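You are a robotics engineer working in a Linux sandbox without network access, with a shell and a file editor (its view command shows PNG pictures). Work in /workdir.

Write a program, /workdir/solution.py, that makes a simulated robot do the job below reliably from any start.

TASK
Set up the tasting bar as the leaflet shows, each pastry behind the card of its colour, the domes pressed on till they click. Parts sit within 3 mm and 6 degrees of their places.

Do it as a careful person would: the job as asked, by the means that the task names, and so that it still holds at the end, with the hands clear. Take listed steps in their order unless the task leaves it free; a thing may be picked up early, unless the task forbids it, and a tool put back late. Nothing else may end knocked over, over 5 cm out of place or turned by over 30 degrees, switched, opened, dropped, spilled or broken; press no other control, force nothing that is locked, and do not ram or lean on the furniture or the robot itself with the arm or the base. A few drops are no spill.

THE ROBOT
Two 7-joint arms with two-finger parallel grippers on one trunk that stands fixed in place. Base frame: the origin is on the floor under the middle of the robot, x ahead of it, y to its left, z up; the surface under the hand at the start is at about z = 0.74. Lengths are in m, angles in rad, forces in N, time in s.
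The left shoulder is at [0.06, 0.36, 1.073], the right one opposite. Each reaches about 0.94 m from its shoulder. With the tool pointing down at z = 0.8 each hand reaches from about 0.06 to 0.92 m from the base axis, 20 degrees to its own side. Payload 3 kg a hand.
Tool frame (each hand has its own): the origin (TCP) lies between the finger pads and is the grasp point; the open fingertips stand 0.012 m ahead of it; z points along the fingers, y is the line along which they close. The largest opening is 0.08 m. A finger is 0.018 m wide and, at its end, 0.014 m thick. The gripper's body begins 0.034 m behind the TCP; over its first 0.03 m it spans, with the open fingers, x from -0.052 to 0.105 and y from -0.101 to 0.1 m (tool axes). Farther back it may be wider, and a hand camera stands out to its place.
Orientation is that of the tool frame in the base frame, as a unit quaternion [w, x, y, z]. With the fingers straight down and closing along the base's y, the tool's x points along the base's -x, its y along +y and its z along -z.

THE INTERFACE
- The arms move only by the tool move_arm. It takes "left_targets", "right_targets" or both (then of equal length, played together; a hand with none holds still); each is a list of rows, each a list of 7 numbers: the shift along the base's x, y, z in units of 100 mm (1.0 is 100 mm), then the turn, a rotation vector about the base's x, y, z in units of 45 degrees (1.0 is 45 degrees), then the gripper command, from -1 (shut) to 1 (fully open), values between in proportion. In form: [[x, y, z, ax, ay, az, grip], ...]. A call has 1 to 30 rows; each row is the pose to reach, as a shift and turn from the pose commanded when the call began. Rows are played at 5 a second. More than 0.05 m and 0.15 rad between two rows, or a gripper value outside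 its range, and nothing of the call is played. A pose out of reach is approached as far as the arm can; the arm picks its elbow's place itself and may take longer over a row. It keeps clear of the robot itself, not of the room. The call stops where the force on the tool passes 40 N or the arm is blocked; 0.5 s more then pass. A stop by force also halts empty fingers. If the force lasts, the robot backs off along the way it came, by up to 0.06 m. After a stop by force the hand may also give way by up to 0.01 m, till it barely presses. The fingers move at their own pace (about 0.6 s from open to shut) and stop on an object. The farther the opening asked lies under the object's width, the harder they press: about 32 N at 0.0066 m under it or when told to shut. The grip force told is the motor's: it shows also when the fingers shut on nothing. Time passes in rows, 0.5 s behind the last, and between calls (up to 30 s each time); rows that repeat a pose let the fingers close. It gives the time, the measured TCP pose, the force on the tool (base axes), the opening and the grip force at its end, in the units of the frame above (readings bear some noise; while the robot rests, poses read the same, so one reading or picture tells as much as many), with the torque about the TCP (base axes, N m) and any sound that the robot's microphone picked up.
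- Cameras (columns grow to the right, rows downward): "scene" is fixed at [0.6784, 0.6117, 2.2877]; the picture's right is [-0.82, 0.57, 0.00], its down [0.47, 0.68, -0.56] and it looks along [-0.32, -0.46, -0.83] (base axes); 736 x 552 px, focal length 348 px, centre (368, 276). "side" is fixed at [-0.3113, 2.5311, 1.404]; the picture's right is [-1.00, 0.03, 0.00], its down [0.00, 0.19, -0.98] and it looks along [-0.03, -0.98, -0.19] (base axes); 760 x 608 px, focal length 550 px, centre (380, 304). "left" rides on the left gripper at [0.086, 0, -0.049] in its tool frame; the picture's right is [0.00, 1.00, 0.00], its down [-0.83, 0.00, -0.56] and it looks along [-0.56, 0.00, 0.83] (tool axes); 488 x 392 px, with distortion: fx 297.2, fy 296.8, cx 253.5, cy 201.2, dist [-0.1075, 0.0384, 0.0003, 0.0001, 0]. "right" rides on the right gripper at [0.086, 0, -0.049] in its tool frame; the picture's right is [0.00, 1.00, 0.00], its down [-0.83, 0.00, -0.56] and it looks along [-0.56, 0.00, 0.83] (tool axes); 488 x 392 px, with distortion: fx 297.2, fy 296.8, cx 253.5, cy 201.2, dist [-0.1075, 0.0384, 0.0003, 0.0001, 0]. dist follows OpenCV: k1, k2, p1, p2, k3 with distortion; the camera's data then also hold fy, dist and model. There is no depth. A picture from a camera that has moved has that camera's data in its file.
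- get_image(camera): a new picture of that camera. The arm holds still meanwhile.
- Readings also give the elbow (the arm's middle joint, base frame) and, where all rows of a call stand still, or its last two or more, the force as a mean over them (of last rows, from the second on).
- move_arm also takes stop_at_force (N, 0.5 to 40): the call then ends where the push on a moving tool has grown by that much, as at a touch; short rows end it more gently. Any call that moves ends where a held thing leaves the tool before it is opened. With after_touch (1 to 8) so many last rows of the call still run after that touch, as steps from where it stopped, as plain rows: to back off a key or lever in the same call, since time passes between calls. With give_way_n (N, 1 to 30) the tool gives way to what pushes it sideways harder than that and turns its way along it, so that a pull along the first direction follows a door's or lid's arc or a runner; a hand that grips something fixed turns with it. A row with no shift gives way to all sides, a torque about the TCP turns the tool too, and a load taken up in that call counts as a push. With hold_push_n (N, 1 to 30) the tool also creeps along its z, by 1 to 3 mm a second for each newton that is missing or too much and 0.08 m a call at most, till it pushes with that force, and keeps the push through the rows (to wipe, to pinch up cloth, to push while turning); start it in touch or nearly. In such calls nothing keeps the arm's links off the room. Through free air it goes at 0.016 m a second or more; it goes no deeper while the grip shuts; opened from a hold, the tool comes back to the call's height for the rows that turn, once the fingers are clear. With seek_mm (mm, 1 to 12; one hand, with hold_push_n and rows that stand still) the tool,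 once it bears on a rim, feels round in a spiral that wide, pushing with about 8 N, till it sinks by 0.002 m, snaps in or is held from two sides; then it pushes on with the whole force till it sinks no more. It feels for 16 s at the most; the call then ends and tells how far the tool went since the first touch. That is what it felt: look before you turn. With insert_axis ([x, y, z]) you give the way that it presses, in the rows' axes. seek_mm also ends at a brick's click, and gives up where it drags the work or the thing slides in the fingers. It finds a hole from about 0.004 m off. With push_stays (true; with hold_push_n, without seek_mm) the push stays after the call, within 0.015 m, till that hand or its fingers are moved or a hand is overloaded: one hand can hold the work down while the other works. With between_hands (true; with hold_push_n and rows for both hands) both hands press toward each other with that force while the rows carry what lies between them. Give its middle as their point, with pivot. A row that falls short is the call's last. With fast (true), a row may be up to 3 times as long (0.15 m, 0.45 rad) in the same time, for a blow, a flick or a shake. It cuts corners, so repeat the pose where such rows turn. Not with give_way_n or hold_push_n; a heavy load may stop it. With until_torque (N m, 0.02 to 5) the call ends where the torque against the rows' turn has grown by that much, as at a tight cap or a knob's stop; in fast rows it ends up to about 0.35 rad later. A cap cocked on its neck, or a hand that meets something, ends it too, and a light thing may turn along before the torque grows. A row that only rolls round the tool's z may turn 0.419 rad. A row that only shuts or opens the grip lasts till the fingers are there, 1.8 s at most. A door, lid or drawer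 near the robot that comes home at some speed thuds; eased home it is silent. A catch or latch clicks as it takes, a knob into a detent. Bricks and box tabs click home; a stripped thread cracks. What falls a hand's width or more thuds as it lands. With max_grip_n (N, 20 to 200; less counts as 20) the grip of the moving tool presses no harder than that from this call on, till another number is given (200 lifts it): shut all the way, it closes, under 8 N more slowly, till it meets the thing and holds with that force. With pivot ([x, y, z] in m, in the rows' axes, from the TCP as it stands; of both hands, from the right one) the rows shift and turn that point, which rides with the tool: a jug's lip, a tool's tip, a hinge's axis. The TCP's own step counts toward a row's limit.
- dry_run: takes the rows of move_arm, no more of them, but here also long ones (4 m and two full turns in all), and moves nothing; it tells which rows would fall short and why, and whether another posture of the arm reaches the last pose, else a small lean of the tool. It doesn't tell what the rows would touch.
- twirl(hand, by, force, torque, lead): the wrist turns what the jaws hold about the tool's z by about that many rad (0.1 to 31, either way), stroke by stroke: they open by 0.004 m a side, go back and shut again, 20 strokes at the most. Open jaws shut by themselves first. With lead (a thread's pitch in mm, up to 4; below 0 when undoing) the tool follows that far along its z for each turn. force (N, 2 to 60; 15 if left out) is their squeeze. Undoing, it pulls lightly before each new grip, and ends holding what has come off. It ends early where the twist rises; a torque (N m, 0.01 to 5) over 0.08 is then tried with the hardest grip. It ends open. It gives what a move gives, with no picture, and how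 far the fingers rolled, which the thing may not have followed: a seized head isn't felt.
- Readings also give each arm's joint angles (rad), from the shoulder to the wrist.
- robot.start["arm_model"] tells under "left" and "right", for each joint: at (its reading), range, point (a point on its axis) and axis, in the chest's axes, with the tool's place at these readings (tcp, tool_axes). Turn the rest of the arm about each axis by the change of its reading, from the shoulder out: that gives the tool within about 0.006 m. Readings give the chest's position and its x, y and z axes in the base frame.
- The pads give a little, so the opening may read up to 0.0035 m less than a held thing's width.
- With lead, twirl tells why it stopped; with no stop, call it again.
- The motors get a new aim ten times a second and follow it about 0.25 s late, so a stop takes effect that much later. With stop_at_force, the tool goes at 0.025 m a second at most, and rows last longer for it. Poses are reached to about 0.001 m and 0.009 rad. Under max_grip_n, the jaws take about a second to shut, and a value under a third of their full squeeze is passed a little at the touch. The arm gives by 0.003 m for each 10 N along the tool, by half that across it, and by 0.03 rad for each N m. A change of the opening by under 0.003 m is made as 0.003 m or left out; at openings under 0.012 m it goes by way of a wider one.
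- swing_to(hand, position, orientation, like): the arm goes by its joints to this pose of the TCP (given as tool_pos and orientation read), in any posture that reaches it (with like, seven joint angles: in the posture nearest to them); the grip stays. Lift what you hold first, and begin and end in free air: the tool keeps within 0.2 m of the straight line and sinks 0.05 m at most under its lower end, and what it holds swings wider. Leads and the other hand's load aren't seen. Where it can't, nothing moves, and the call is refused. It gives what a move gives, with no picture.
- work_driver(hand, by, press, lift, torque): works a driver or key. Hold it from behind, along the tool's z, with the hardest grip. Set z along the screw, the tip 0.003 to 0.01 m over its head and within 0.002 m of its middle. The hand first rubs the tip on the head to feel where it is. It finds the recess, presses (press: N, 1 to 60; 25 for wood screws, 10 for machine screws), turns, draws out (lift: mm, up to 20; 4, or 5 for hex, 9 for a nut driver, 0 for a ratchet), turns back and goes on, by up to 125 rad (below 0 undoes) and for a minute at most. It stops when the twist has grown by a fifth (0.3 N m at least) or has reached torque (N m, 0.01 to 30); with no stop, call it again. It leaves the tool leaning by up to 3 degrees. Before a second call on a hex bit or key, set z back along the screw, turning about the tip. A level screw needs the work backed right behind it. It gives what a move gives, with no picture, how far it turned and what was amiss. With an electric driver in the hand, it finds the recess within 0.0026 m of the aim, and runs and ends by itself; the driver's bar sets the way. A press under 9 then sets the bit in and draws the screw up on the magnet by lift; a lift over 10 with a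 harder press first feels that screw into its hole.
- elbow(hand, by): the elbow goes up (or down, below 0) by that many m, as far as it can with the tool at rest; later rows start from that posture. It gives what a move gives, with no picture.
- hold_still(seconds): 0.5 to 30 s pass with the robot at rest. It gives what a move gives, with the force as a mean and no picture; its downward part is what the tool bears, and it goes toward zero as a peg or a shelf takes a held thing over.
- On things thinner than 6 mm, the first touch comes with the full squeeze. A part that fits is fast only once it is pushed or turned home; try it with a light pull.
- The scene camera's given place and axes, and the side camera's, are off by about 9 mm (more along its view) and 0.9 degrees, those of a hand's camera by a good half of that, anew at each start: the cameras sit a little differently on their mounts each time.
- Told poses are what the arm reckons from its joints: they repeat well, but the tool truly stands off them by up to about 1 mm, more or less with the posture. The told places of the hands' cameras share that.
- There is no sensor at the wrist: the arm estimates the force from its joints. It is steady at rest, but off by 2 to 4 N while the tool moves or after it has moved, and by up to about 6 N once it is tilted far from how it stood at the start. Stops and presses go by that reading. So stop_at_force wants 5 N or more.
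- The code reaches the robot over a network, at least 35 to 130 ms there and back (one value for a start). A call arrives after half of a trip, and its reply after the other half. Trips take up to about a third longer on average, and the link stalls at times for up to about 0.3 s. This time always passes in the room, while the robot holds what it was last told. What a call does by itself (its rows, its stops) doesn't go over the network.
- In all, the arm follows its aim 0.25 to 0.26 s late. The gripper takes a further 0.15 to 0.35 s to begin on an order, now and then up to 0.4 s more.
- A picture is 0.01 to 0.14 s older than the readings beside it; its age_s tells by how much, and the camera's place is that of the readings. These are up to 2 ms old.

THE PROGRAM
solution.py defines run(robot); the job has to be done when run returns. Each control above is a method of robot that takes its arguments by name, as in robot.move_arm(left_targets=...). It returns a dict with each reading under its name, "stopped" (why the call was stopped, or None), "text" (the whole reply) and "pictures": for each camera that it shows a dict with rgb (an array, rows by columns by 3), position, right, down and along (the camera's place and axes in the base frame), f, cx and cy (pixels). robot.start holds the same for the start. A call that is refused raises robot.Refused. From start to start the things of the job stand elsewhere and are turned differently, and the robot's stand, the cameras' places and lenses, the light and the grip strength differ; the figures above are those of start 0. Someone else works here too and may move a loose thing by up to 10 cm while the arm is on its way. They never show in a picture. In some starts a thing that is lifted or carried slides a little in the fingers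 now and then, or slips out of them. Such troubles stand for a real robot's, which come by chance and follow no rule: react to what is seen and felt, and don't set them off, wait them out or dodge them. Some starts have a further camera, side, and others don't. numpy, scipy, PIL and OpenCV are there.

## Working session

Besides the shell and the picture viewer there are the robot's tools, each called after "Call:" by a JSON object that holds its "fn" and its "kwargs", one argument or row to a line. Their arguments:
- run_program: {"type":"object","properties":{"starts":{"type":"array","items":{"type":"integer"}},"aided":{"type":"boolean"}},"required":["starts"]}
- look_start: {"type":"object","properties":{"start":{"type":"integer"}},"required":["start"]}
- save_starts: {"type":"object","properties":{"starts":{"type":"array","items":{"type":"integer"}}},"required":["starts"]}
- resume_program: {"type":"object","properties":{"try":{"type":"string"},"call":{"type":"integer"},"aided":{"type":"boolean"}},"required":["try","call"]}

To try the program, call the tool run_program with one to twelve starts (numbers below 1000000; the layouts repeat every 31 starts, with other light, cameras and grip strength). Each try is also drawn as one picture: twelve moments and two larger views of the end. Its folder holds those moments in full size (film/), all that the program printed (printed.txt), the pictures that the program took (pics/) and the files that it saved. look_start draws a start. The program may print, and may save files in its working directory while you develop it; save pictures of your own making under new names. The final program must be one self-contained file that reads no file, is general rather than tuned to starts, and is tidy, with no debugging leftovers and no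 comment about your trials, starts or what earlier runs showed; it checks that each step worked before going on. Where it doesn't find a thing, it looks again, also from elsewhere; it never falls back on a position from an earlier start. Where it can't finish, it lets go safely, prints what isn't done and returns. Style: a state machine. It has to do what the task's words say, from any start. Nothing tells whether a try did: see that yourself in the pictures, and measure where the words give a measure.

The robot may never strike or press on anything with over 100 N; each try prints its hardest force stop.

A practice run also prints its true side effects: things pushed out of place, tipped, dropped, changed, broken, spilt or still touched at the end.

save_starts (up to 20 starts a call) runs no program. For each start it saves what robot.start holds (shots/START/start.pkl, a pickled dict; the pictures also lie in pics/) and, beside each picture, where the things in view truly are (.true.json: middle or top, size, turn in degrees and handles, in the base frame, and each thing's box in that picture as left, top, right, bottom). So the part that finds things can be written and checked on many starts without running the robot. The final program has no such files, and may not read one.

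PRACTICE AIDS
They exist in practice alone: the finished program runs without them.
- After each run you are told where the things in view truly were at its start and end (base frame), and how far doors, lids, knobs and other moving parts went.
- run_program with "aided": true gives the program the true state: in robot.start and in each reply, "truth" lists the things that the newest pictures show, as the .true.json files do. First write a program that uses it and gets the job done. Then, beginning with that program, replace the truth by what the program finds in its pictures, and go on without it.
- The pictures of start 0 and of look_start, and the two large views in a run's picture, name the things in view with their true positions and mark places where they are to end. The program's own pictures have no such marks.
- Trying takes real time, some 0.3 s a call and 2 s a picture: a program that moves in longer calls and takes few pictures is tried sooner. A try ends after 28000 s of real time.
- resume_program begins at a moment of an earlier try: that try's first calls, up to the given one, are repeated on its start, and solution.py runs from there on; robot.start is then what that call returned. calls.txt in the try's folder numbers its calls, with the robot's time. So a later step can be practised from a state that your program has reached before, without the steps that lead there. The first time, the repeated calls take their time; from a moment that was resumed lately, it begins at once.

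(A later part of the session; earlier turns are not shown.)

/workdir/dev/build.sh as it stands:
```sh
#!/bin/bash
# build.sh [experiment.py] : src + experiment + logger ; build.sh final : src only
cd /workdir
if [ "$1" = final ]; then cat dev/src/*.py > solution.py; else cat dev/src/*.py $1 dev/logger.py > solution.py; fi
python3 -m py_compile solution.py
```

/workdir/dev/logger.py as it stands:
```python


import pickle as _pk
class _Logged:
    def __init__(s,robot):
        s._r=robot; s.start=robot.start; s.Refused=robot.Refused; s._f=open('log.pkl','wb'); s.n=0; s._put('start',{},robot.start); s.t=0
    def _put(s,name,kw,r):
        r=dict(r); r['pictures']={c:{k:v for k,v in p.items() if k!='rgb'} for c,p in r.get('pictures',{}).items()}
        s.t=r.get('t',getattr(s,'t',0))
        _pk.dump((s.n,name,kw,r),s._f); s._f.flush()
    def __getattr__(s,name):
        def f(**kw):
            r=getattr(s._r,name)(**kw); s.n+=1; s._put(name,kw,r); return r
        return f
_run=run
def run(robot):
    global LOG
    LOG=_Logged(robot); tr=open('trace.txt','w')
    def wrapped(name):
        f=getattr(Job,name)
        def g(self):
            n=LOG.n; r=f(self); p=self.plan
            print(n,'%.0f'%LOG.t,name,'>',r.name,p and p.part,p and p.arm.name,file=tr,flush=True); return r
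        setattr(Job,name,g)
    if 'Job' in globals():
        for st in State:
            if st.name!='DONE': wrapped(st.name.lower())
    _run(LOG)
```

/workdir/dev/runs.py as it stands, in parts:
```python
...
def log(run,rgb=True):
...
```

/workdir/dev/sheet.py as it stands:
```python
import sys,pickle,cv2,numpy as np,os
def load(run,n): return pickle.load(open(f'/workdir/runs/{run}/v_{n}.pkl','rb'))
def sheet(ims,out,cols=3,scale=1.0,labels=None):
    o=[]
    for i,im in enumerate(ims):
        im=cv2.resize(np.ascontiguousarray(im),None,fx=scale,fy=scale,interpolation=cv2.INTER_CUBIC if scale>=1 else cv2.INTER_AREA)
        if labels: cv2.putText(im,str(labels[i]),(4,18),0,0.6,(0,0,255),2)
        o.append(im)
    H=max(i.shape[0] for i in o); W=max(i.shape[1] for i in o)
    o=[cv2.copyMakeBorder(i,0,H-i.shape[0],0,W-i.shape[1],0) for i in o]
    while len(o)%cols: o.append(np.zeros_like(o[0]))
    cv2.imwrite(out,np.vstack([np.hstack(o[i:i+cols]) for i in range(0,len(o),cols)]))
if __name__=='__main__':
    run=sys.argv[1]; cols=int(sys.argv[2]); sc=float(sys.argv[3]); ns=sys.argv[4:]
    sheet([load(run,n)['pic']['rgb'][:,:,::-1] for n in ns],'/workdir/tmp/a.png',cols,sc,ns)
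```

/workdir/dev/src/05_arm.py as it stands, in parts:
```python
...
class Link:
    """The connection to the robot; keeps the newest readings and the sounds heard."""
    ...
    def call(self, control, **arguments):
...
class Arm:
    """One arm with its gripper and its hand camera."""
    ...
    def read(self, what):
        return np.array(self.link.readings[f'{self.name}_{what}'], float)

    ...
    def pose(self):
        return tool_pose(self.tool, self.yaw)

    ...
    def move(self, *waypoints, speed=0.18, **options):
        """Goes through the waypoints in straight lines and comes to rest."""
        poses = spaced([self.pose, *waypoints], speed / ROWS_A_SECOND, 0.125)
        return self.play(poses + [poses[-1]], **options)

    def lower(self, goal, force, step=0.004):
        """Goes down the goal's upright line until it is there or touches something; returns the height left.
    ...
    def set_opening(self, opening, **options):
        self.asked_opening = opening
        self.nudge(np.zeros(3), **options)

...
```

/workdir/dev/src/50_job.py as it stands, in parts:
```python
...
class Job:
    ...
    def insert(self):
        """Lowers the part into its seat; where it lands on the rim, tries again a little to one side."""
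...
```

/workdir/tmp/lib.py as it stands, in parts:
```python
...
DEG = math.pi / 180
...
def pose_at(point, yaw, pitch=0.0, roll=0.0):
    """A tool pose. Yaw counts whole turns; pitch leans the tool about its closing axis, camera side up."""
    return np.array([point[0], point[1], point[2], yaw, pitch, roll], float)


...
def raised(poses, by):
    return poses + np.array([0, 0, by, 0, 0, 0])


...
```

Call:
{"fn": "run_program", "kwargs": {
  "starts": [0,31,62],
  "aided": true
}}

```text
start 0: the program ran to its end; ended at 411 s after 236 calls; force stops 0; side effects: taste bakpia3 broken; taste bakpia4 broken; picture: runs/014_start0/film.png
truly, at the start (base frame, m): tasting board middle [0.648, 0.052, 0.755], turned -90.0 degrees; sample cup middle [0.699, 0.501, 0.75], turned 54.0 degrees; green bakpia pastry middle [0.82, 0.29, 0.756], turned 91.0 degrees; green flavour card middle [0.804, -0.166, 0.768], turned -97.0 degrees; sample cup middle [0.568, 0.457, 0.75], turned -9.0 degrees; yellow bakpia pastry middle [0.818, 0.41, 0.756], turned 91.0 degrees; yellow flavour card middle [0.784, -0.325, 0.768], turned -97.0 degrees; sample cup middle [0.623, 0.37, 0.75], turned 118.0 degrees; purple bakpia pastry middle [0.821, 0.23, 0.756], turned 91.0 degrees; purple flavour card middle [0.814, -0.087, 0.768], turned -97.0 degrees; sample cup middle [0.417, 0.438, 0.75], turned 79.0 degrees; brown bakpia pastry middle [0.819, 0.35, 0.756], turned 91.0 degrees; brown flavour card middle [0.794, -0.246, 0.768], turned -97.0 degrees; sign rod middle [0.776, 0.082, 0.813], turned 82.0 degrees; sign rod middle [0.766, 0.013, 0.813], turned 82.0 degrees; tasting sign middle [0.442, 0.218, 0.762], turned -84.0 degrees
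truly, at the end (base frame, m): tasting board middle [0.648, 0.052, 0.755], turned -90.0 degrees; sample cup middle [0.699, 0.501, 0.75], turned 54.0 degrees; green bakpia pastry middle [0.82, 0.29, 0.756], turned 86.0 degrees; green flavour card middle [0.737, -0.164, 0.741], turned -104.0 degrees; sample cup middle [0.568, 0.457, 0.75], turned -9.0 degrees; yellow bakpia pastry middle [0.818, 0.41, 0.756], turned 86.0 degrees; yellow flavour card middle [0.733, -0.325, 0.758], turned -97.0 degrees; sample cup middle [0.623, 0.37, 0.75], turned 118.0 degrees; purple bakpia pastry middle [0.822, 0.23, 0.756], turned 85.0 degrees; purple flavour card middle [0.814, -0.086, 0.768], turned -97.0 degrees; sample cup middle [0.417, 0.438, 0.75], turned 79.0 degrees; brown bakpia pastry middle [0.819, 0.35, 0.756], turned 90.0 degrees; brown flavour card middle [0.744, -0.246, 0.758], turned -97.0 degrees; sign rod middle [0.5, 0.05, 0.805], turned 82.0 degrees; sign rod middle [0.766, 0.013, 0.813], turned 82.0 degrees; tasting sign middle [0.442, 0.218, 0.762], turned -84.0 degrees
0.056 3 20 33.5/2.1! 33.5/2.8! 33.5/2.7! 33.5/2.2! 33.5/3.1! 33.5/2.4! 33.1/3.0! 33.5/2.5! 33.5/2.8!
0.056 1 200 33.5/2.3! 34.3/2.2 33.9/4.5 34.3/2.0 33.9/1.8! 34.3/1.8 33.9/2.8 34.3/2.4 34.3/2.0
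0.042 1 20 33.5/2.4! 33.5/4.0! 34.3/2.5 33.1/2.9! 28.5/12.5! 33.5/1.4 33.9/1.4 35.9/0.1 35.9/0.0
0.042 1 200 34.7/2.4 28.9/13.5! 34.3/0.1 27.7/10.8! 32.8/3.8 33.9/1.1! 33.9/0.7! 33.9/0.8 28.9/14.0
0.8526 [0.5, 0.051, 0.805] t0 | 0.8522 [0.499, 0.05, 0.805] t0 | 0.8525 [0.5, 0.052, 0.805] t0 | 0.8527 [0.499, 0.05, 0.805] t0 | 0.8521 [0.501, 0.051, 0.805] t0 | 0.8519 [0.5, 0.05, 0.805] t0

start 31: the program ran to its end; ended at 423 s after 236 calls; force stops 0; side effects: taste bakpia4 broken; picture: runs/014_start31/film.png
truly, at the start (base frame, m): tasting board middle [0.648, 0.052, 0.755], turned -90.0 degrees; sample cup middle [0.699, 0.501, 0.75], turned 54.0 degrees; green bakpia pastry middle [0.82, 0.29, 0.756], turned 91.0 degrees; green flavour card middle [0.804, -0.166, 0.768], turned -97.0 degrees; sample cup middle [0.568, 0.457, 0.75], turned -9.0 degrees; yellow bakpia pastry middle [0.818, 0.41, 0.756], turned 91.0 degrees; yellow flavour card middle [0.784, -0.325, 0.768], turned -97.0 degrees; sample cup middle [0.623, 0.37, 0.75], turned 118.0 degrees; purple bakpia pastry middle [0.821, 0.23, 0.756], turned 91.0 degrees; purple flavour card middle [0.814, -0.087, 0.768], turned -97.0 degrees; sample cup middle [0.417, 0.438, 0.75], turned 79.0 degrees; brown bakpia pastry middle [0.819, 0.35, 0.756], turned 91.0 degrees; brown flavour card middle [0.794, -0.246, 0.768], turned -97.0 degrees; sign rod middle [0.776, 0.082, 0.813], turned 82.0 degrees; sign rod middle [0.766, 0.013, 0.813], turned 82.0 degrees; tasting sign middle [0.442, 0.218, 0.762], turned -84.0 degrees
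truly, at the end (base frame, m): tasting board middle [0.648, 0.052, 0.755], turned -90.0 degrees; sample cup middle [0.699, 0.501, 0.75], turned 54.0 degrees; green bakpia pastry middle [0.82, 0.29, 0.756], turned 86.0 degrees; green flavour card middle [0.737, -0.163, 0.741], turned -105.0 degrees; sample cup middle [0.568, 0.457, 0.75], turned -9.0 degrees; yellow bakpia pastry middle [0.819, 0.41, 0.756], turned 85.0 degrees; yellow flavour card middle [0.714, -0.323, 0.741], turned -97.0 degrees; sample cup middle [0.623, 0.37, 0.75], turned 118.0 degrees; purple bakpia pastry middle [0.821, 0.227, 0.756], turned 85.0 degrees; purple flavour card middle [0.814, -0.087, 0.768], turned -97.0 degrees; sample cup middle [0.417, 0.438, 0.75], turned 79.0 degrees; brown bakpia pastry middle [0.818, 0.348, 0.756], turned 85.0 degrees; brown flavour card middle [0.723, -0.244, 0.741], turned -97.0 degrees; sign rod middle [0.5, 0.05, 0.805], turned 81.0 degrees; sign rod middle [0.766, 0.013, 0.813], turned 82.0 degrees; tasting sign middle [0.442, 0.218, 0.762], turned -84.0 degrees
0.056 3 20 34.4/1.9 34.4/2.5 34.4/1.7 34.4/1.8 34.4/1.9 34.4/2.4 34.8/1.7 34.0/2.2! 34.0/1.9!
0.056 1 200 34.8/1.7 34.4/2.2 34.4/1.4! 34.8/2.1 34.4/2.6 34.8/2.2! 34.4/2.1 34.8/2.4! 34.4/2.2
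0.042 1 20 34.4/2.2 33.7/2.0! 33.7/3.7 34.0/2.6 34.4/1.5 34.4/1.8 34.4/2.2 34.4/1.5 34.4/2.1
0.042 1 200 34.8/2.5! 39.6/2.5! 34.4/0.8 31.8/3.5! 34.0/0.9 27.8/11.5! 34.0/0.5 34.0/0.9 29.2/15.5
0.8525 [0.499, 0.051, 0.805] t0 | 0.8526 [0.5, 0.051, 0.805] t0 | 0.8519 [0.5, 0.051, 0.805] t0 | 0.8518 [0.5, 0.05, 0.805] t0 | 0.8520 [0.5, 0.051, 0.805] t0 | 0.8525 [0.5, 0.05, 0.805] t0

start 62: the program ran to its end; ended at 401 s after 225 calls; force stops 0; side effects: taste bakpia2 broken; taste bakpia4 broken; picture: runs/014_start62/film.png
truly, at the start (base frame, m): tasting board middle [0.648, 0.053, 0.755], turned -90.0 degrees; sample cup middle [0.699, 0.501, 0.75], turned 54.0 degrees; green bakpia pastry middle [0.82, 0.29, 0.756], turned 91.0 degrees; green flavour card middle [0.804, -0.166, 0.768], turned -97.0 degrees; sample cup middle [0.567, 0.457, 0.75], turned -9.0 degrees; yellow bakpia pastry middle [0.818, 0.41, 0.756], turned 91.0 degrees; yellow flavour card middle [0.784, -0.325, 0.768], turned -97.0 degrees; sample cup middle [0.622, 0.37, 0.75], turned 118.0 degrees; purple bakpia pastry middle [0.821, 0.23, 0.756], turned 91.0 degrees; purple flavour card middle [0.814, -0.087, 0.768], turned -97.0 degrees; sample cup middle [0.417, 0.438, 0.75], turned 79.0 degrees; brown bakpia pastry middle [0.819, 0.35, 0.756], turned 91.0 degrees; brown flavour card middle [0.794, -0.245, 0.768], turned -97.0 degrees; sign rod middle [0.776, 0.083, 0.813], turned 82.0 degrees; sign rod middle [0.766, 0.013, 0.813], turned 82.0 degrees; tasting sign middle [0.442, 0.218, 0.762], turned -84.0 degrees
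truly, at the end (base frame, m): tasting board middle [0.648, 0.053, 0.755], turned -90.0 degrees; sample cup middle [0.699, 0.501, 0.75], turned 54.0 degrees; green bakpia pastry middle [0.821, 0.291, 0.756], turned 85.0 degrees; green flavour card middle [0.765, -0.167, 0.741], turned -97.0 degrees; sample cup middle [0.567, 0.457, 0.75], turned -9.0 degrees; yellow bakpia pastry middle [0.818, 0.41, 0.756], turned 90.0 degrees; yellow flavour card middle [0.704, -0.259, 0.753], turned -88.0 degrees; sample cup middle [0.622, 0.37, 0.75], turned 118.0 degrees; purple bakpia pastry middle [0.821, 0.23, 0.756], turned 84.0 degrees; purple flavour card middle [0.814, -0.086, 0.768], turned -97.0 degrees; sample cup middle [0.417, 0.438, 0.75], turned 79.0 degrees; brown bakpia pastry middle [0.819, 0.35, 0.756], turned 85.0 degrees; brown flavour card middle [0.736, -0.245, 0.741], turned -88.0 degrees; sign rod middle [0.499, 0.05, 0.805], turned 83.0 degrees; sign rod middle [0.766, 0.013, 0.813], turned 82.0 degrees; tasting sign middle [0.442, 0.218, 0.762], turned -84.0 degrees
0.056 3 20 33.8/2.4! 34.4/2.5 33.8/2.5! 33.6/2.7! 33.6/3.0! 33.6/2.8! 34.0/2.7! 33.6/3.2! 34.4/1.7
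0.056 1 200 34.4/2.9 27.6/13.7! 34.0/0.4 34.2/0.5 32.1/2.8 34.2/0.8 35.0/0.1 34.4/0.8 35.0/0.1
0.042 1 20 34.0/2.6 34.2/2.5 34.0/2.4! 33.8/2.6! 33.3/3.2! 33.8/2.9! 32.1/4.5! 33.6/2.5! 33.4/2.8!
0.042 1 200 34.0/2.9 34.6/2.0 34.4/2.8 34.8/2.5 34.4/2.3 31.4/26.8 34.0/0.1 34.2/1.3 31.9/1.0
0.8527 [0.5, 0.051, 0.805] t0 | 0.8526 [0.5, 0.05, 0.805] t0 | 0.8526 [0.499, 0.05, 0.805] t0 | 0.8519 [0.499, 0.05, 0.805] t0 | 0.8523 [0.499, 0.05, 0.805] t0 | 0.8524 [0.499, 0.05, 0.805] t0
```

```bash
cd /workdir
python3 dev/slides.py 014_start0 014_start31 014_start62 | grep -v bakpia; python3 - <<'E'
import sys; sys.path.insert(0,'/workdir/dev')
from runs import *
for run in ('014_start0','014_start31','014_start62'):
    L=log(run,False); o=[]
    for k,(n,c,kw,r) in enumerate(L):
        if c=='move_arm' and 'left_targets' in kw and abs(kw['left_targets'][0][6]+.15)<.001:
            dt=r['t']-L[k-1][3]['t']; o.append('%.1f:%.1f%s'%(dt,r['left_grip_width']*1e3,(r['stopped'] or ' '*16)[15].strip().join('()') if r['stopped'] else ''))
            if r['left_grasp_force']>9: ex=[l for l in r['text'].split('\n') if not l.startswith(('left_','right','chest','t:'))]; o[-1]+='*'
    print(*o)
print(ex)
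E
```

```text
014_start0 held 179 s
014_start31 held 185 s
014_start62 169 yellow flavour card 8s OUT@174
014_start62 held 155 s
1.9:33.5(3) 2.0:33.5(3) 1.8:33.5(3) 1.9:33.5(3) 2.0:33.5(3) 1.9:33.5(3) 1.9:33.1(3) 1.9:33.5(3) 2.1:33.5(3) 1.4:33.5(1) 1.2:34.3 1.0:33.9 1.1:34.3 1.6:33.9(1) 1.1:34.3 1.2:33.9 1.4:34.3 1.1:34.3 1.4:33.5(1) 1.3:33.5(1) 1.2:34.3 1.4:33.1(1) 1.4:28.5(1)* 1.6:33.5 2.0:33.9 1.2:35.9 1.0:35.9 1.0:34.7 1.3:28.9(1)* 1.2:34.3 1.2:27.7(1)* 1.0:32.8 1.4:33.9(1) 1.5:33.9(1) 1.0:33.9 1.2:28.9*
2.0:34.4 2.0:34.4 2.6:34.4 2.2:34.4 2.0:34.4 2.2:34.4 2.0:34.8 2.2:34.0(3) 2.1:34.0(3) 1.4:34.8 1.4:34.4 1.9:34.4(1) 1.9:34.8 1.2:34.4 1.8:34.8(1) 1.2:34.4 1.9:34.8(1) 1.2:34.4 1.2:34.4 1.6:33.7(1) 1.2:33.7 1.2:34.0 1.4:34.4 1.4:34.4 1.4:34.4 1.2:34.4 1.4:34.4 1.8:34.8(1) 1.3:39.6(1) 1.2:34.4 1.9:31.8(1) 1.0:34.0 1.8:27.8(1)* 1.0:34.0 1.0:34.0 1.2:29.2*
2.1:33.8(3) 2.2:34.4 2.0:33.8(3) 2.1:33.6(3) 2.0:33.6(3) 2.0:33.6(3) 2.1:34.0(3) 1.8:33.6(3) 2.4:34.4 2.0:34.4 1.6:27.6(1)* 1.2:34.0 1.5:34.2 1.2:32.1 1.2:34.2 2.1:35.0 1.2:34.4 2.1:35.0 1.4:34.0 1.1:34.2 1.4:34.0(1) 1.4:33.8(1) 1.5:33.3(1) 1.4:33.8(1) 1.5:32.1(1) 1.4:33.6(1) 1.4:33.4(1) 1.2:34.0 1.2:34.6 1.0:34.4 1.0:34.8 1.0:34.4 2.4:31.4* 1.9:34.0 1.0:34.2 1.4:31.9
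["left joints allow a turn about the tool's z of: [5.236, -1.047]"]
```

```bash
cd /workdir && cat > dev/exp_b.py <<'E'
def run(robot):
    link=Link(robot); L,R=Arm(link,'left'),Arm(link,'right')
    for a in (L,R): a.move(a.park)
    g=lambda w:2*w/.08-1
    def both(ws,dz=0,**o):
        rows=[[0,0,dz*(k+1)/len(ws)*10,0,0,0,g(w)] for k,w in enumerate(ws)]
        r=link.call('move_arm',left_targets=rows,right_targets=rows,**o); return L.opening*1e3,R.opening*1e3
    P=[(.82,.29),(.818,.41),(.821,.23),(.819,.35)]
    def nxt():
        x,y=P.pop(0); p=pose_at((x,y,.7674),70*DEG); L.set_opening(.056)
        L.move(raised(L.pose,max(0,.84-L.pose[2])),raised(p,.07)); L.lower(p,5)
    nxt(); both([.056],max_grip_n=20)
    C={'A':(.056,[.034]*3,0),'C':(.046,[.043,.04,.037,.034,.034,.034],0),'D':(.038,[.034]*2,0),'F':(.046,[.034]*6,.001),'G':(.046,[.036]*3,0)}
    res={k:[] for k in C}
    for i in range(24):
        for k,(frm,ws,dz) in C.items():
            both([frm]*2,-dz); w=both(ws,dz); res[k].append((w[0]-ws[-1]*1e3,w[1]-ws[-1]*1e3,float(L.read('grasp_force')),len(P)))
            if w[0]<30.5 and P: nxt()
    for k,v in res.items():
        v=np.array(v); print(k,'L',*np.round(np.sort(v[:,0])[[0,1,2,12,-1]],1),'g',np.median(v[:,2]),'R',*np.round(np.sort(v[:,1])[[0,1,2,12,-1]],1))
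E
dev/build.sh dev/exp_b.py
```

```text
(no output)
```

Call:
{"fn": "run_program", "kwargs": {
  "starts": [0,31,62,93]
}}

```text
start 0: the program ran to its end; ended at 449 s after 255 calls; force stops 0; side effects: taste bakpia1 broken; taste bakpia2 broken; taste bakpia3 broken; taste bakpia4 broken; picture: runs/015_start0/film.png
truly, at the start (base frame, m): tasting board middle [0.648, 0.052, 0.755], turned -90.0 degrees; sample cup middle [0.699, 0.501, 0.75], turned 54.0 degrees; green bakpia pastry middle [0.82, 0.29, 0.756], turned 91.0 degrees; green flavour card middle [0.804, -0.166, 0.768], turned -97.0 degrees; sample cup middle [0.568, 0.457, 0.75], turned -9.0 degrees; yellow bakpia pastry middle [0.818, 0.41, 0.756], turned 91.0 degrees; yellow flavour card middle [0.784, -0.325, 0.768], turned -97.0 degrees; sample cup middle [0.623, 0.37, 0.75], turned 118.0 degrees; purple bakpia pastry middle [0.821, 0.23, 0.756], turned 91.0 degrees; purple flavour card middle [0.814, -0.087, 0.768], turned -97.0 degrees; sample cup middle [0.417, 0.438, 0.75], turned 79.0 degrees; brown bakpia pastry middle [0.819, 0.35, 0.756], turned 91.0 degrees; brown flavour card middle [0.794, -0.246, 0.768], turned -97.0 degrees; sign rod middle [0.776, 0.082, 0.813], turned 82.0 degrees; sign rod middle [0.766, 0.013, 0.813], turned 82.0 degrees; tasting sign middle [0.442, 0.218, 0.762], turned -84.0 degrees
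truly, at the end (base frame, m): tasting board middle [0.648, 0.052, 0.755], turned -90.0 degrees; sample cup middle [0.699, 0.501, 0.75], turned 54.0 degrees; green bakpia pastry middle [0.821, 0.291, 0.756], turned 85.0 degrees; green flavour card middle [0.804, -0.166, 0.768], turned -97.0 degrees; sample cup middle [0.568, 0.457, 0.75], turned -9.0 degrees; yellow bakpia pastry middle [0.819, 0.411, 0.756], turned 85.0 degrees; sample cup middle [0.623, 0.37, 0.75], turned 118.0 degrees; purple bakpia pastry middle [0.821, 0.228, 0.756], turned 85.0 degrees; purple flavour card middle [0.814, -0.087, 0.768], turned -97.0 degrees; sample cup middle [0.417, 0.438, 0.75], turned 79.0 degrees; brown bakpia pastry middle [0.82, 0.351, 0.756], turned 85.0 degrees; brown flavour card middle [0.794, -0.246, 0.768], turned -97.0 degrees; sign rod middle [0.776, 0.082, 0.813], turned 82.0 degrees; sign rod middle [0.766, 0.013, 0.813], turned 82.0 degrees; tasting sign middle [0.442, 0.218, 0.762], turned -84.0 degrees; toothpick pot middle [0.555, -0.395, 0.772], turned 135.0 degrees
A L -5.9 -1.6 -1.6 -0.1 1.1 g 1.4 R -0.5 -0.5 -0.1 -0.1 0.3
C L -5.9 -5.9 -5.9 -0.1 1.1 g 1.05 R -0.5 -0.1 -0.1 -0.1 0.3
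D L -1.6 -1.6 -0.5 0.3 1.1 g 0.65 R -0.5 -0.1 -0.1 -0.1 0.3
F L -1.6 -1.6 -0.5 1.1 1.1 g 0.1 R -0.5 -0.5 -0.5 -0.1 0.3
G L -0.5 -0.5 -0.5 0.3 0.3 g 0.1 R -0.5 -0.1 -0.1 0.3 0.3

start 31: the program ran to its end; ended at 451 s after 255 calls; force stops 0; side effects: taste bakpia1 broken; taste bakpia3 broken; taste bakpia4 broken; picture: runs/015_start31/film.png
truly, at the start (base frame, m): tasting board middle [0.648, 0.052, 0.755], turned -90.0 degrees; sample cup middle [0.699, 0.501, 0.75], turned 54.0 degrees; green bakpia pastry middle [0.82, 0.29, 0.756], turned 91.0 degrees; green flavour card middle [0.804, -0.166, 0.768], turned -97.0 degrees; sample cup middle [0.568, 0.457, 0.75], turned -9.0 degrees; yellow bakpia pastry middle [0.818, 0.41, 0.756], turned 91.0 degrees; yellow flavour card middle [0.784, -0.325, 0.768], turned -97.0 degrees; sample cup middle [0.623, 0.37, 0.75], turned 118.0 degrees; purple bakpia pastry middle [0.821, 0.23, 0.756], turned 91.0 degrees; purple flavour card middle [0.814, -0.087, 0.768], turned -97.0 degrees; sample cup middle [0.417, 0.438, 0.75], turned 79.0 degrees; brown bakpia pastry middle [0.819, 0.35, 0.756], turned 91.0 degrees; brown flavour card middle [0.794, -0.246, 0.768], turned -97.0 degrees; sign rod middle [0.776, 0.082, 0.813], turned 82.0 degrees; sign rod middle [0.766, 0.013, 0.813], turned 82.0 degrees; tasting sign middle [0.442, 0.218, 0.762], turned -84.0 degrees
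truly, at the end (base frame, m): tasting board middle [0.648, 0.052, 0.755], turned -90.0 degrees; sample cup middle [0.699, 0.501, 0.75], turned 54.0 degrees; green bakpia pastry middle [0.821, 0.29, 0.756], turned 85.0 degrees; green flavour card middle [0.804, -0.166, 0.768], turned -97.0 degrees; sample cup middle [0.568, 0.457, 0.75], turned -9.0 degrees; yellow bakpia pastry middle [0.819, 0.409, 0.756], turned 85.0 degrees; yellow flavour card middle [0.784, -0.325, 0.768], turned -97.0 degrees; sample cup middle [0.623, 0.37, 0.75], turned 118.0 degrees; purple bakpia pastry middle [0.821, 0.229, 0.756], turned 85.0 degrees; purple flavour card middle [0.814, -0.087, 0.768], turned -97.0 degrees; sample cup middle [0.417, 0.438, 0.75], turned 79.0 degrees; brown bakpia pastry middle [0.821, 0.351, 0.756], turned 84.0 degrees; brown flavour card middle [0.794, -0.246, 0.768], turned -97.0 degrees; sign rod middle [0.776, 0.082, 0.813], turned 82.0 degrees; sign rod middle [0.766, 0.013, 0.813], turned 82.0 degrees; tasting sign middle [0.442, 0.218, 0.762], turned -84.0 degrees
A L -5.9 -0.3 -0.3 0.0 1.2 g 0.8500000000000001 R -0.3 -0.3 -0.3 0.0 0.4
C L -0.3 -0.3 -0.3 0.4 1.2 g 0.6 R -0.3 -0.3 -0.3 0.0 0.4
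D L -1.4 -0.7 -0.3 0.0 1.2 g 0.9 R -0.3 -0.3 -0.3 0.0 0.4
F L -5.9 -0.3 0.0 0.4 1.2 g 0.8 R -0.3 -0.3 -0.3 0.0 0.4
G L -6.4 -2.0 -0.5 0.3 0.6 g 0.1 R -0.5 -0.5 -0.5 0.3 0.3

start 62: the program ran to its end; ended at 417 s after 252 calls; force stops 0; side effects: taste bakpia1 broken; taste bakpia2 broken; taste bakpia3 broken; picture: runs/015_start62/film.png
truly, at the start (base frame, m): tasting board middle [0.648, 0.053, 0.755], turned -90.0 degrees; sample cup middle [0.699, 0.501, 0.75], turned 54.0 degrees; green bakpia pastry middle [0.82, 0.29, 0.756], turned 91.0 degrees; green flavour card middle [0.804, -0.166, 0.768], turned -97.0 degrees; sample cup middle [0.567, 0.457, 0.75], turned -9.0 degrees; yellow bakpia pastry middle [0.818, 0.41, 0.756], turned 91.0 degrees; yellow flavour card middle [0.784, -0.325, 0.768], turned -97.0 degrees; sample cup middle [0.622, 0.37, 0.75], turned 118.0 degrees; purple bakpia pastry middle [0.821, 0.23, 0.756], turned 91.0 degrees; purple flavour card middle [0.814, -0.087, 0.768], turned -97.0 degrees; sample cup middle [0.417, 0.438, 0.75], turned 79.0 degrees; brown bakpia pastry middle [0.819, 0.35, 0.756], turned 91.0 degrees; brown flavour card middle [0.794, -0.245, 0.768], turned -97.0 degrees; sign rod middle [0.776, 0.083, 0.813], turned 82.0 degrees; sign rod middle [0.766, 0.013, 0.813], turned 82.0 degrees; tasting sign middle [0.442, 0.218, 0.762], turned -84.0 degrees
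truly, at the end (base frame, m): tasting board middle [0.648, 0.053, 0.755], turned -90.0 degrees; sample cup middle [0.699, 0.501, 0.75], turned 54.0 degrees; green bakpia pastry middle [0.823, 0.29, 0.756], turned 85.0 degrees; green flavour card middle [0.804, -0.166, 0.768], turned -97.0 degrees; sample cup middle [0.567, 0.457, 0.75], turned -9.0 degrees; yellow bakpia pastry middle [0.818, 0.41, 0.756], turned 85.0 degrees; sample cup middle [0.622, 0.37, 0.75], turned 118.0 degrees; purple bakpia pastry middle [0.821, 0.231, 0.756], turned 85.0 degrees; purple flavour card middle [0.814, -0.087, 0.768], turned -97.0 degrees; sample cup middle [0.417, 0.438, 0.75], turned 79.0 degrees; brown bakpia pastry middle [0.819, 0.35, 0.756], turned 91.0 degrees; brown flavour card middle [0.794, -0.245, 0.768], turned -97.0 degrees; sign rod middle [0.776, 0.083, 0.813], turned 82.0 degrees; sign rod middle [0.766, 0.013, 0.813], turned 82.0 degrees; tasting sign middle [0.442, 0.218, 0.762], turned -84.0 degrees; toothpick pot middle [0.555, -0.395, 0.772], turned 135.0 degrees
A L -0.4 -0.2 -0.2 0.0 1.7 g 2.2 R -1.1 -1.1 -1.1 -0.9 1.7
C L -0.6 -0.6 -0.6 -0.6 0.4 g 2.5 R -0.4 -0.4 -0.4 0.0 0.4
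D L -6.8 -6.8 -1.3 -0.4 0.8 g 2.5 R -0.4 -0.4 -0.4 0.0 0.4
F L -0.4 -0.4 -0.4 0.0 1.7 g 2.2 R -1.1 -1.1 -1.1 -0.7 2.3
G L -2.6 -2.6 -1.4 0.3 0.7 g 1.7 R -0.5 -0.3 -0.3 -0.1 0.3

start 93: the program ran to its end; ended at 409 s after 255 calls; force stops 0; side effects: taste bakpia4 is still touched; picture: runs/015_start93/film.png
truly, at the start (base frame, m): tasting board middle [0.648, 0.053, 0.755], turned -90.0 degrees; sample cup middle [0.699, 0.501, 0.75], turned 54.0 degrees; green bakpia pastry middle [0.82, 0.29, 0.756], turned 91.0 degrees; green flavour card middle [0.804, -0.166, 0.768], turned -97.0 degrees; sample cup middle [0.567, 0.457, 0.75], turned -9.0 degrees; yellow bakpia pastry middle [0.818, 0.41, 0.756], turned 91.0 degrees; yellow flavour card middle [0.784, -0.325, 0.768], turned -97.0 degrees; sample cup middle [0.622, 0.37, 0.75], turned 118.0 degrees; purple bakpia pastry middle [0.821, 0.23, 0.756], turned 91.0 degrees; purple flavour card middle [0.814, -0.087, 0.768], turned -97.0 degrees; sample cup middle [0.417, 0.438, 0.75], turned 79.0 degrees; brown bakpia pastry middle [0.819, 0.35, 0.756], turned 91.0 degrees; brown flavour card middle [0.794, -0.245, 0.768], turned -97.0 degrees; sign rod middle [0.776, 0.083, 0.813], turned 82.0 degrees; sign rod middle [0.766, 0.013, 0.813], turned 82.0 degrees; tasting sign middle [0.442, 0.218, 0.762], turned -84.0 degrees
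truly, at the end (base frame, m): tasting board middle [0.648, 0.053, 0.755], turned -90.0 degrees; sample cup middle [0.699, 0.501, 0.75], turned 54.0 degrees; green bakpia pastry middle [0.819, 0.289, 0.756], turned 85.0 degrees; green flavour card middle [0.804, -0.166, 0.768], turned -97.0 degrees; sample cup middle [0.567, 0.457, 0.75], turned -9.0 degrees; yellow bakpia pastry middle [0.82, 0.411, 0.756], turned 85.0 degrees; sample cup middle [0.622, 0.37, 0.75], turned 118.0 degrees; purple bakpia pastry middle [0.822, 0.232, 0.756], turned 84.0 degrees; purple flavour card middle [0.814, -0.087, 0.768], turned -97.0 degrees; sample cup middle [0.417, 0.438, 0.75], turned 79.0 degrees; brown bakpia pastry middle [0.821, 0.35, 0.756], turned 85.0 degrees; brown flavour card middle [0.794, -0.245, 0.768], turned -97.0 degrees; sign rod middle [0.776, 0.083, 0.813], turned 82.0 degrees; sign rod middle [0.766, 0.013, 0.813], turned 82.0 degrees; tasting sign middle [0.442, 0.218, 0.762], turned -84.0 degrees; toothpick pot middle [0.555, -0.395, 0.772], turned 135.0 degrees
A L -0.7 -0.7 -0.4 -0.4 0.5 g 1.8 R -0.7 -0.4 -0.4 1.1 1.7
C L -4.9 -0.7 -0.7 -0.1 0.8 g 1.55 R -0.4 -0.4 -0.4 0.2 0.5
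D L -5.5 -4.9 -4.9 0.2 0.5 g 1.55 R -0.4 -0.4 -0.4 0.2 0.5
F L -5.2 -4.9 -2.2 -0.4 0.8 g 1.9 R -0.4 -0.4 -0.4 0.2 0.5
G L -2.1 0.0 0.0 0.3 0.3 g 0.45 R -0.6 -0.6 -0.3 0.0 0.3
```

```bash
cd /workdir && ls dev dev/src runs && wc -l dev/src/*
```

```text
dev:
ba.py
base.py
build.sh
exp_a.py
exp_b.py
exp_common.py
exp_survey.py
geo.py
logger.py
none.py
pic.py
runs.py
sheet.py
show.py
slides.py
src
src_old
t_cal.py
t_find.py
t_pad.py
t_plan.py
t_shape.py

dev/src:
00_head.py
02_parts.py
05_arm.py
10_view.py
15_edges.py
20_board.py
22_leaflet.py
25_looks.py
30_scene.py
35_reach.py
40_plan.py
50_job.py

runs:
003_start0
004_start0
005_start0
006_start0
006_start5
007_start1
007_start10
007_start11
007_start12
007_start13
007_start2
007_start3
007_start4
007_start6
007_start7
007_start8
007_start9
008_start0
009_start0
010_start0
011_start12
012_start12
013_start0
014_start0
014_start31
014_start62
015_start0
015_start31
015_start62
015_start93
  100 dev/src/00_head.py
   33 dev/src/02_parts.py
  126 dev/src/05_arm.py
  124 dev/src/10_view.py
  163 dev/src/15_edges.py
  104 dev/src/20_board.py
   43 dev/src/22_leaflet.py
  224 dev/src/25_looks.py
  117 dev/src/30_scene.py
  113 dev/src/35_reach.py
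   87 dev/src/40_plan.py
  266 dev/src/50_job.py
 1500 total
```

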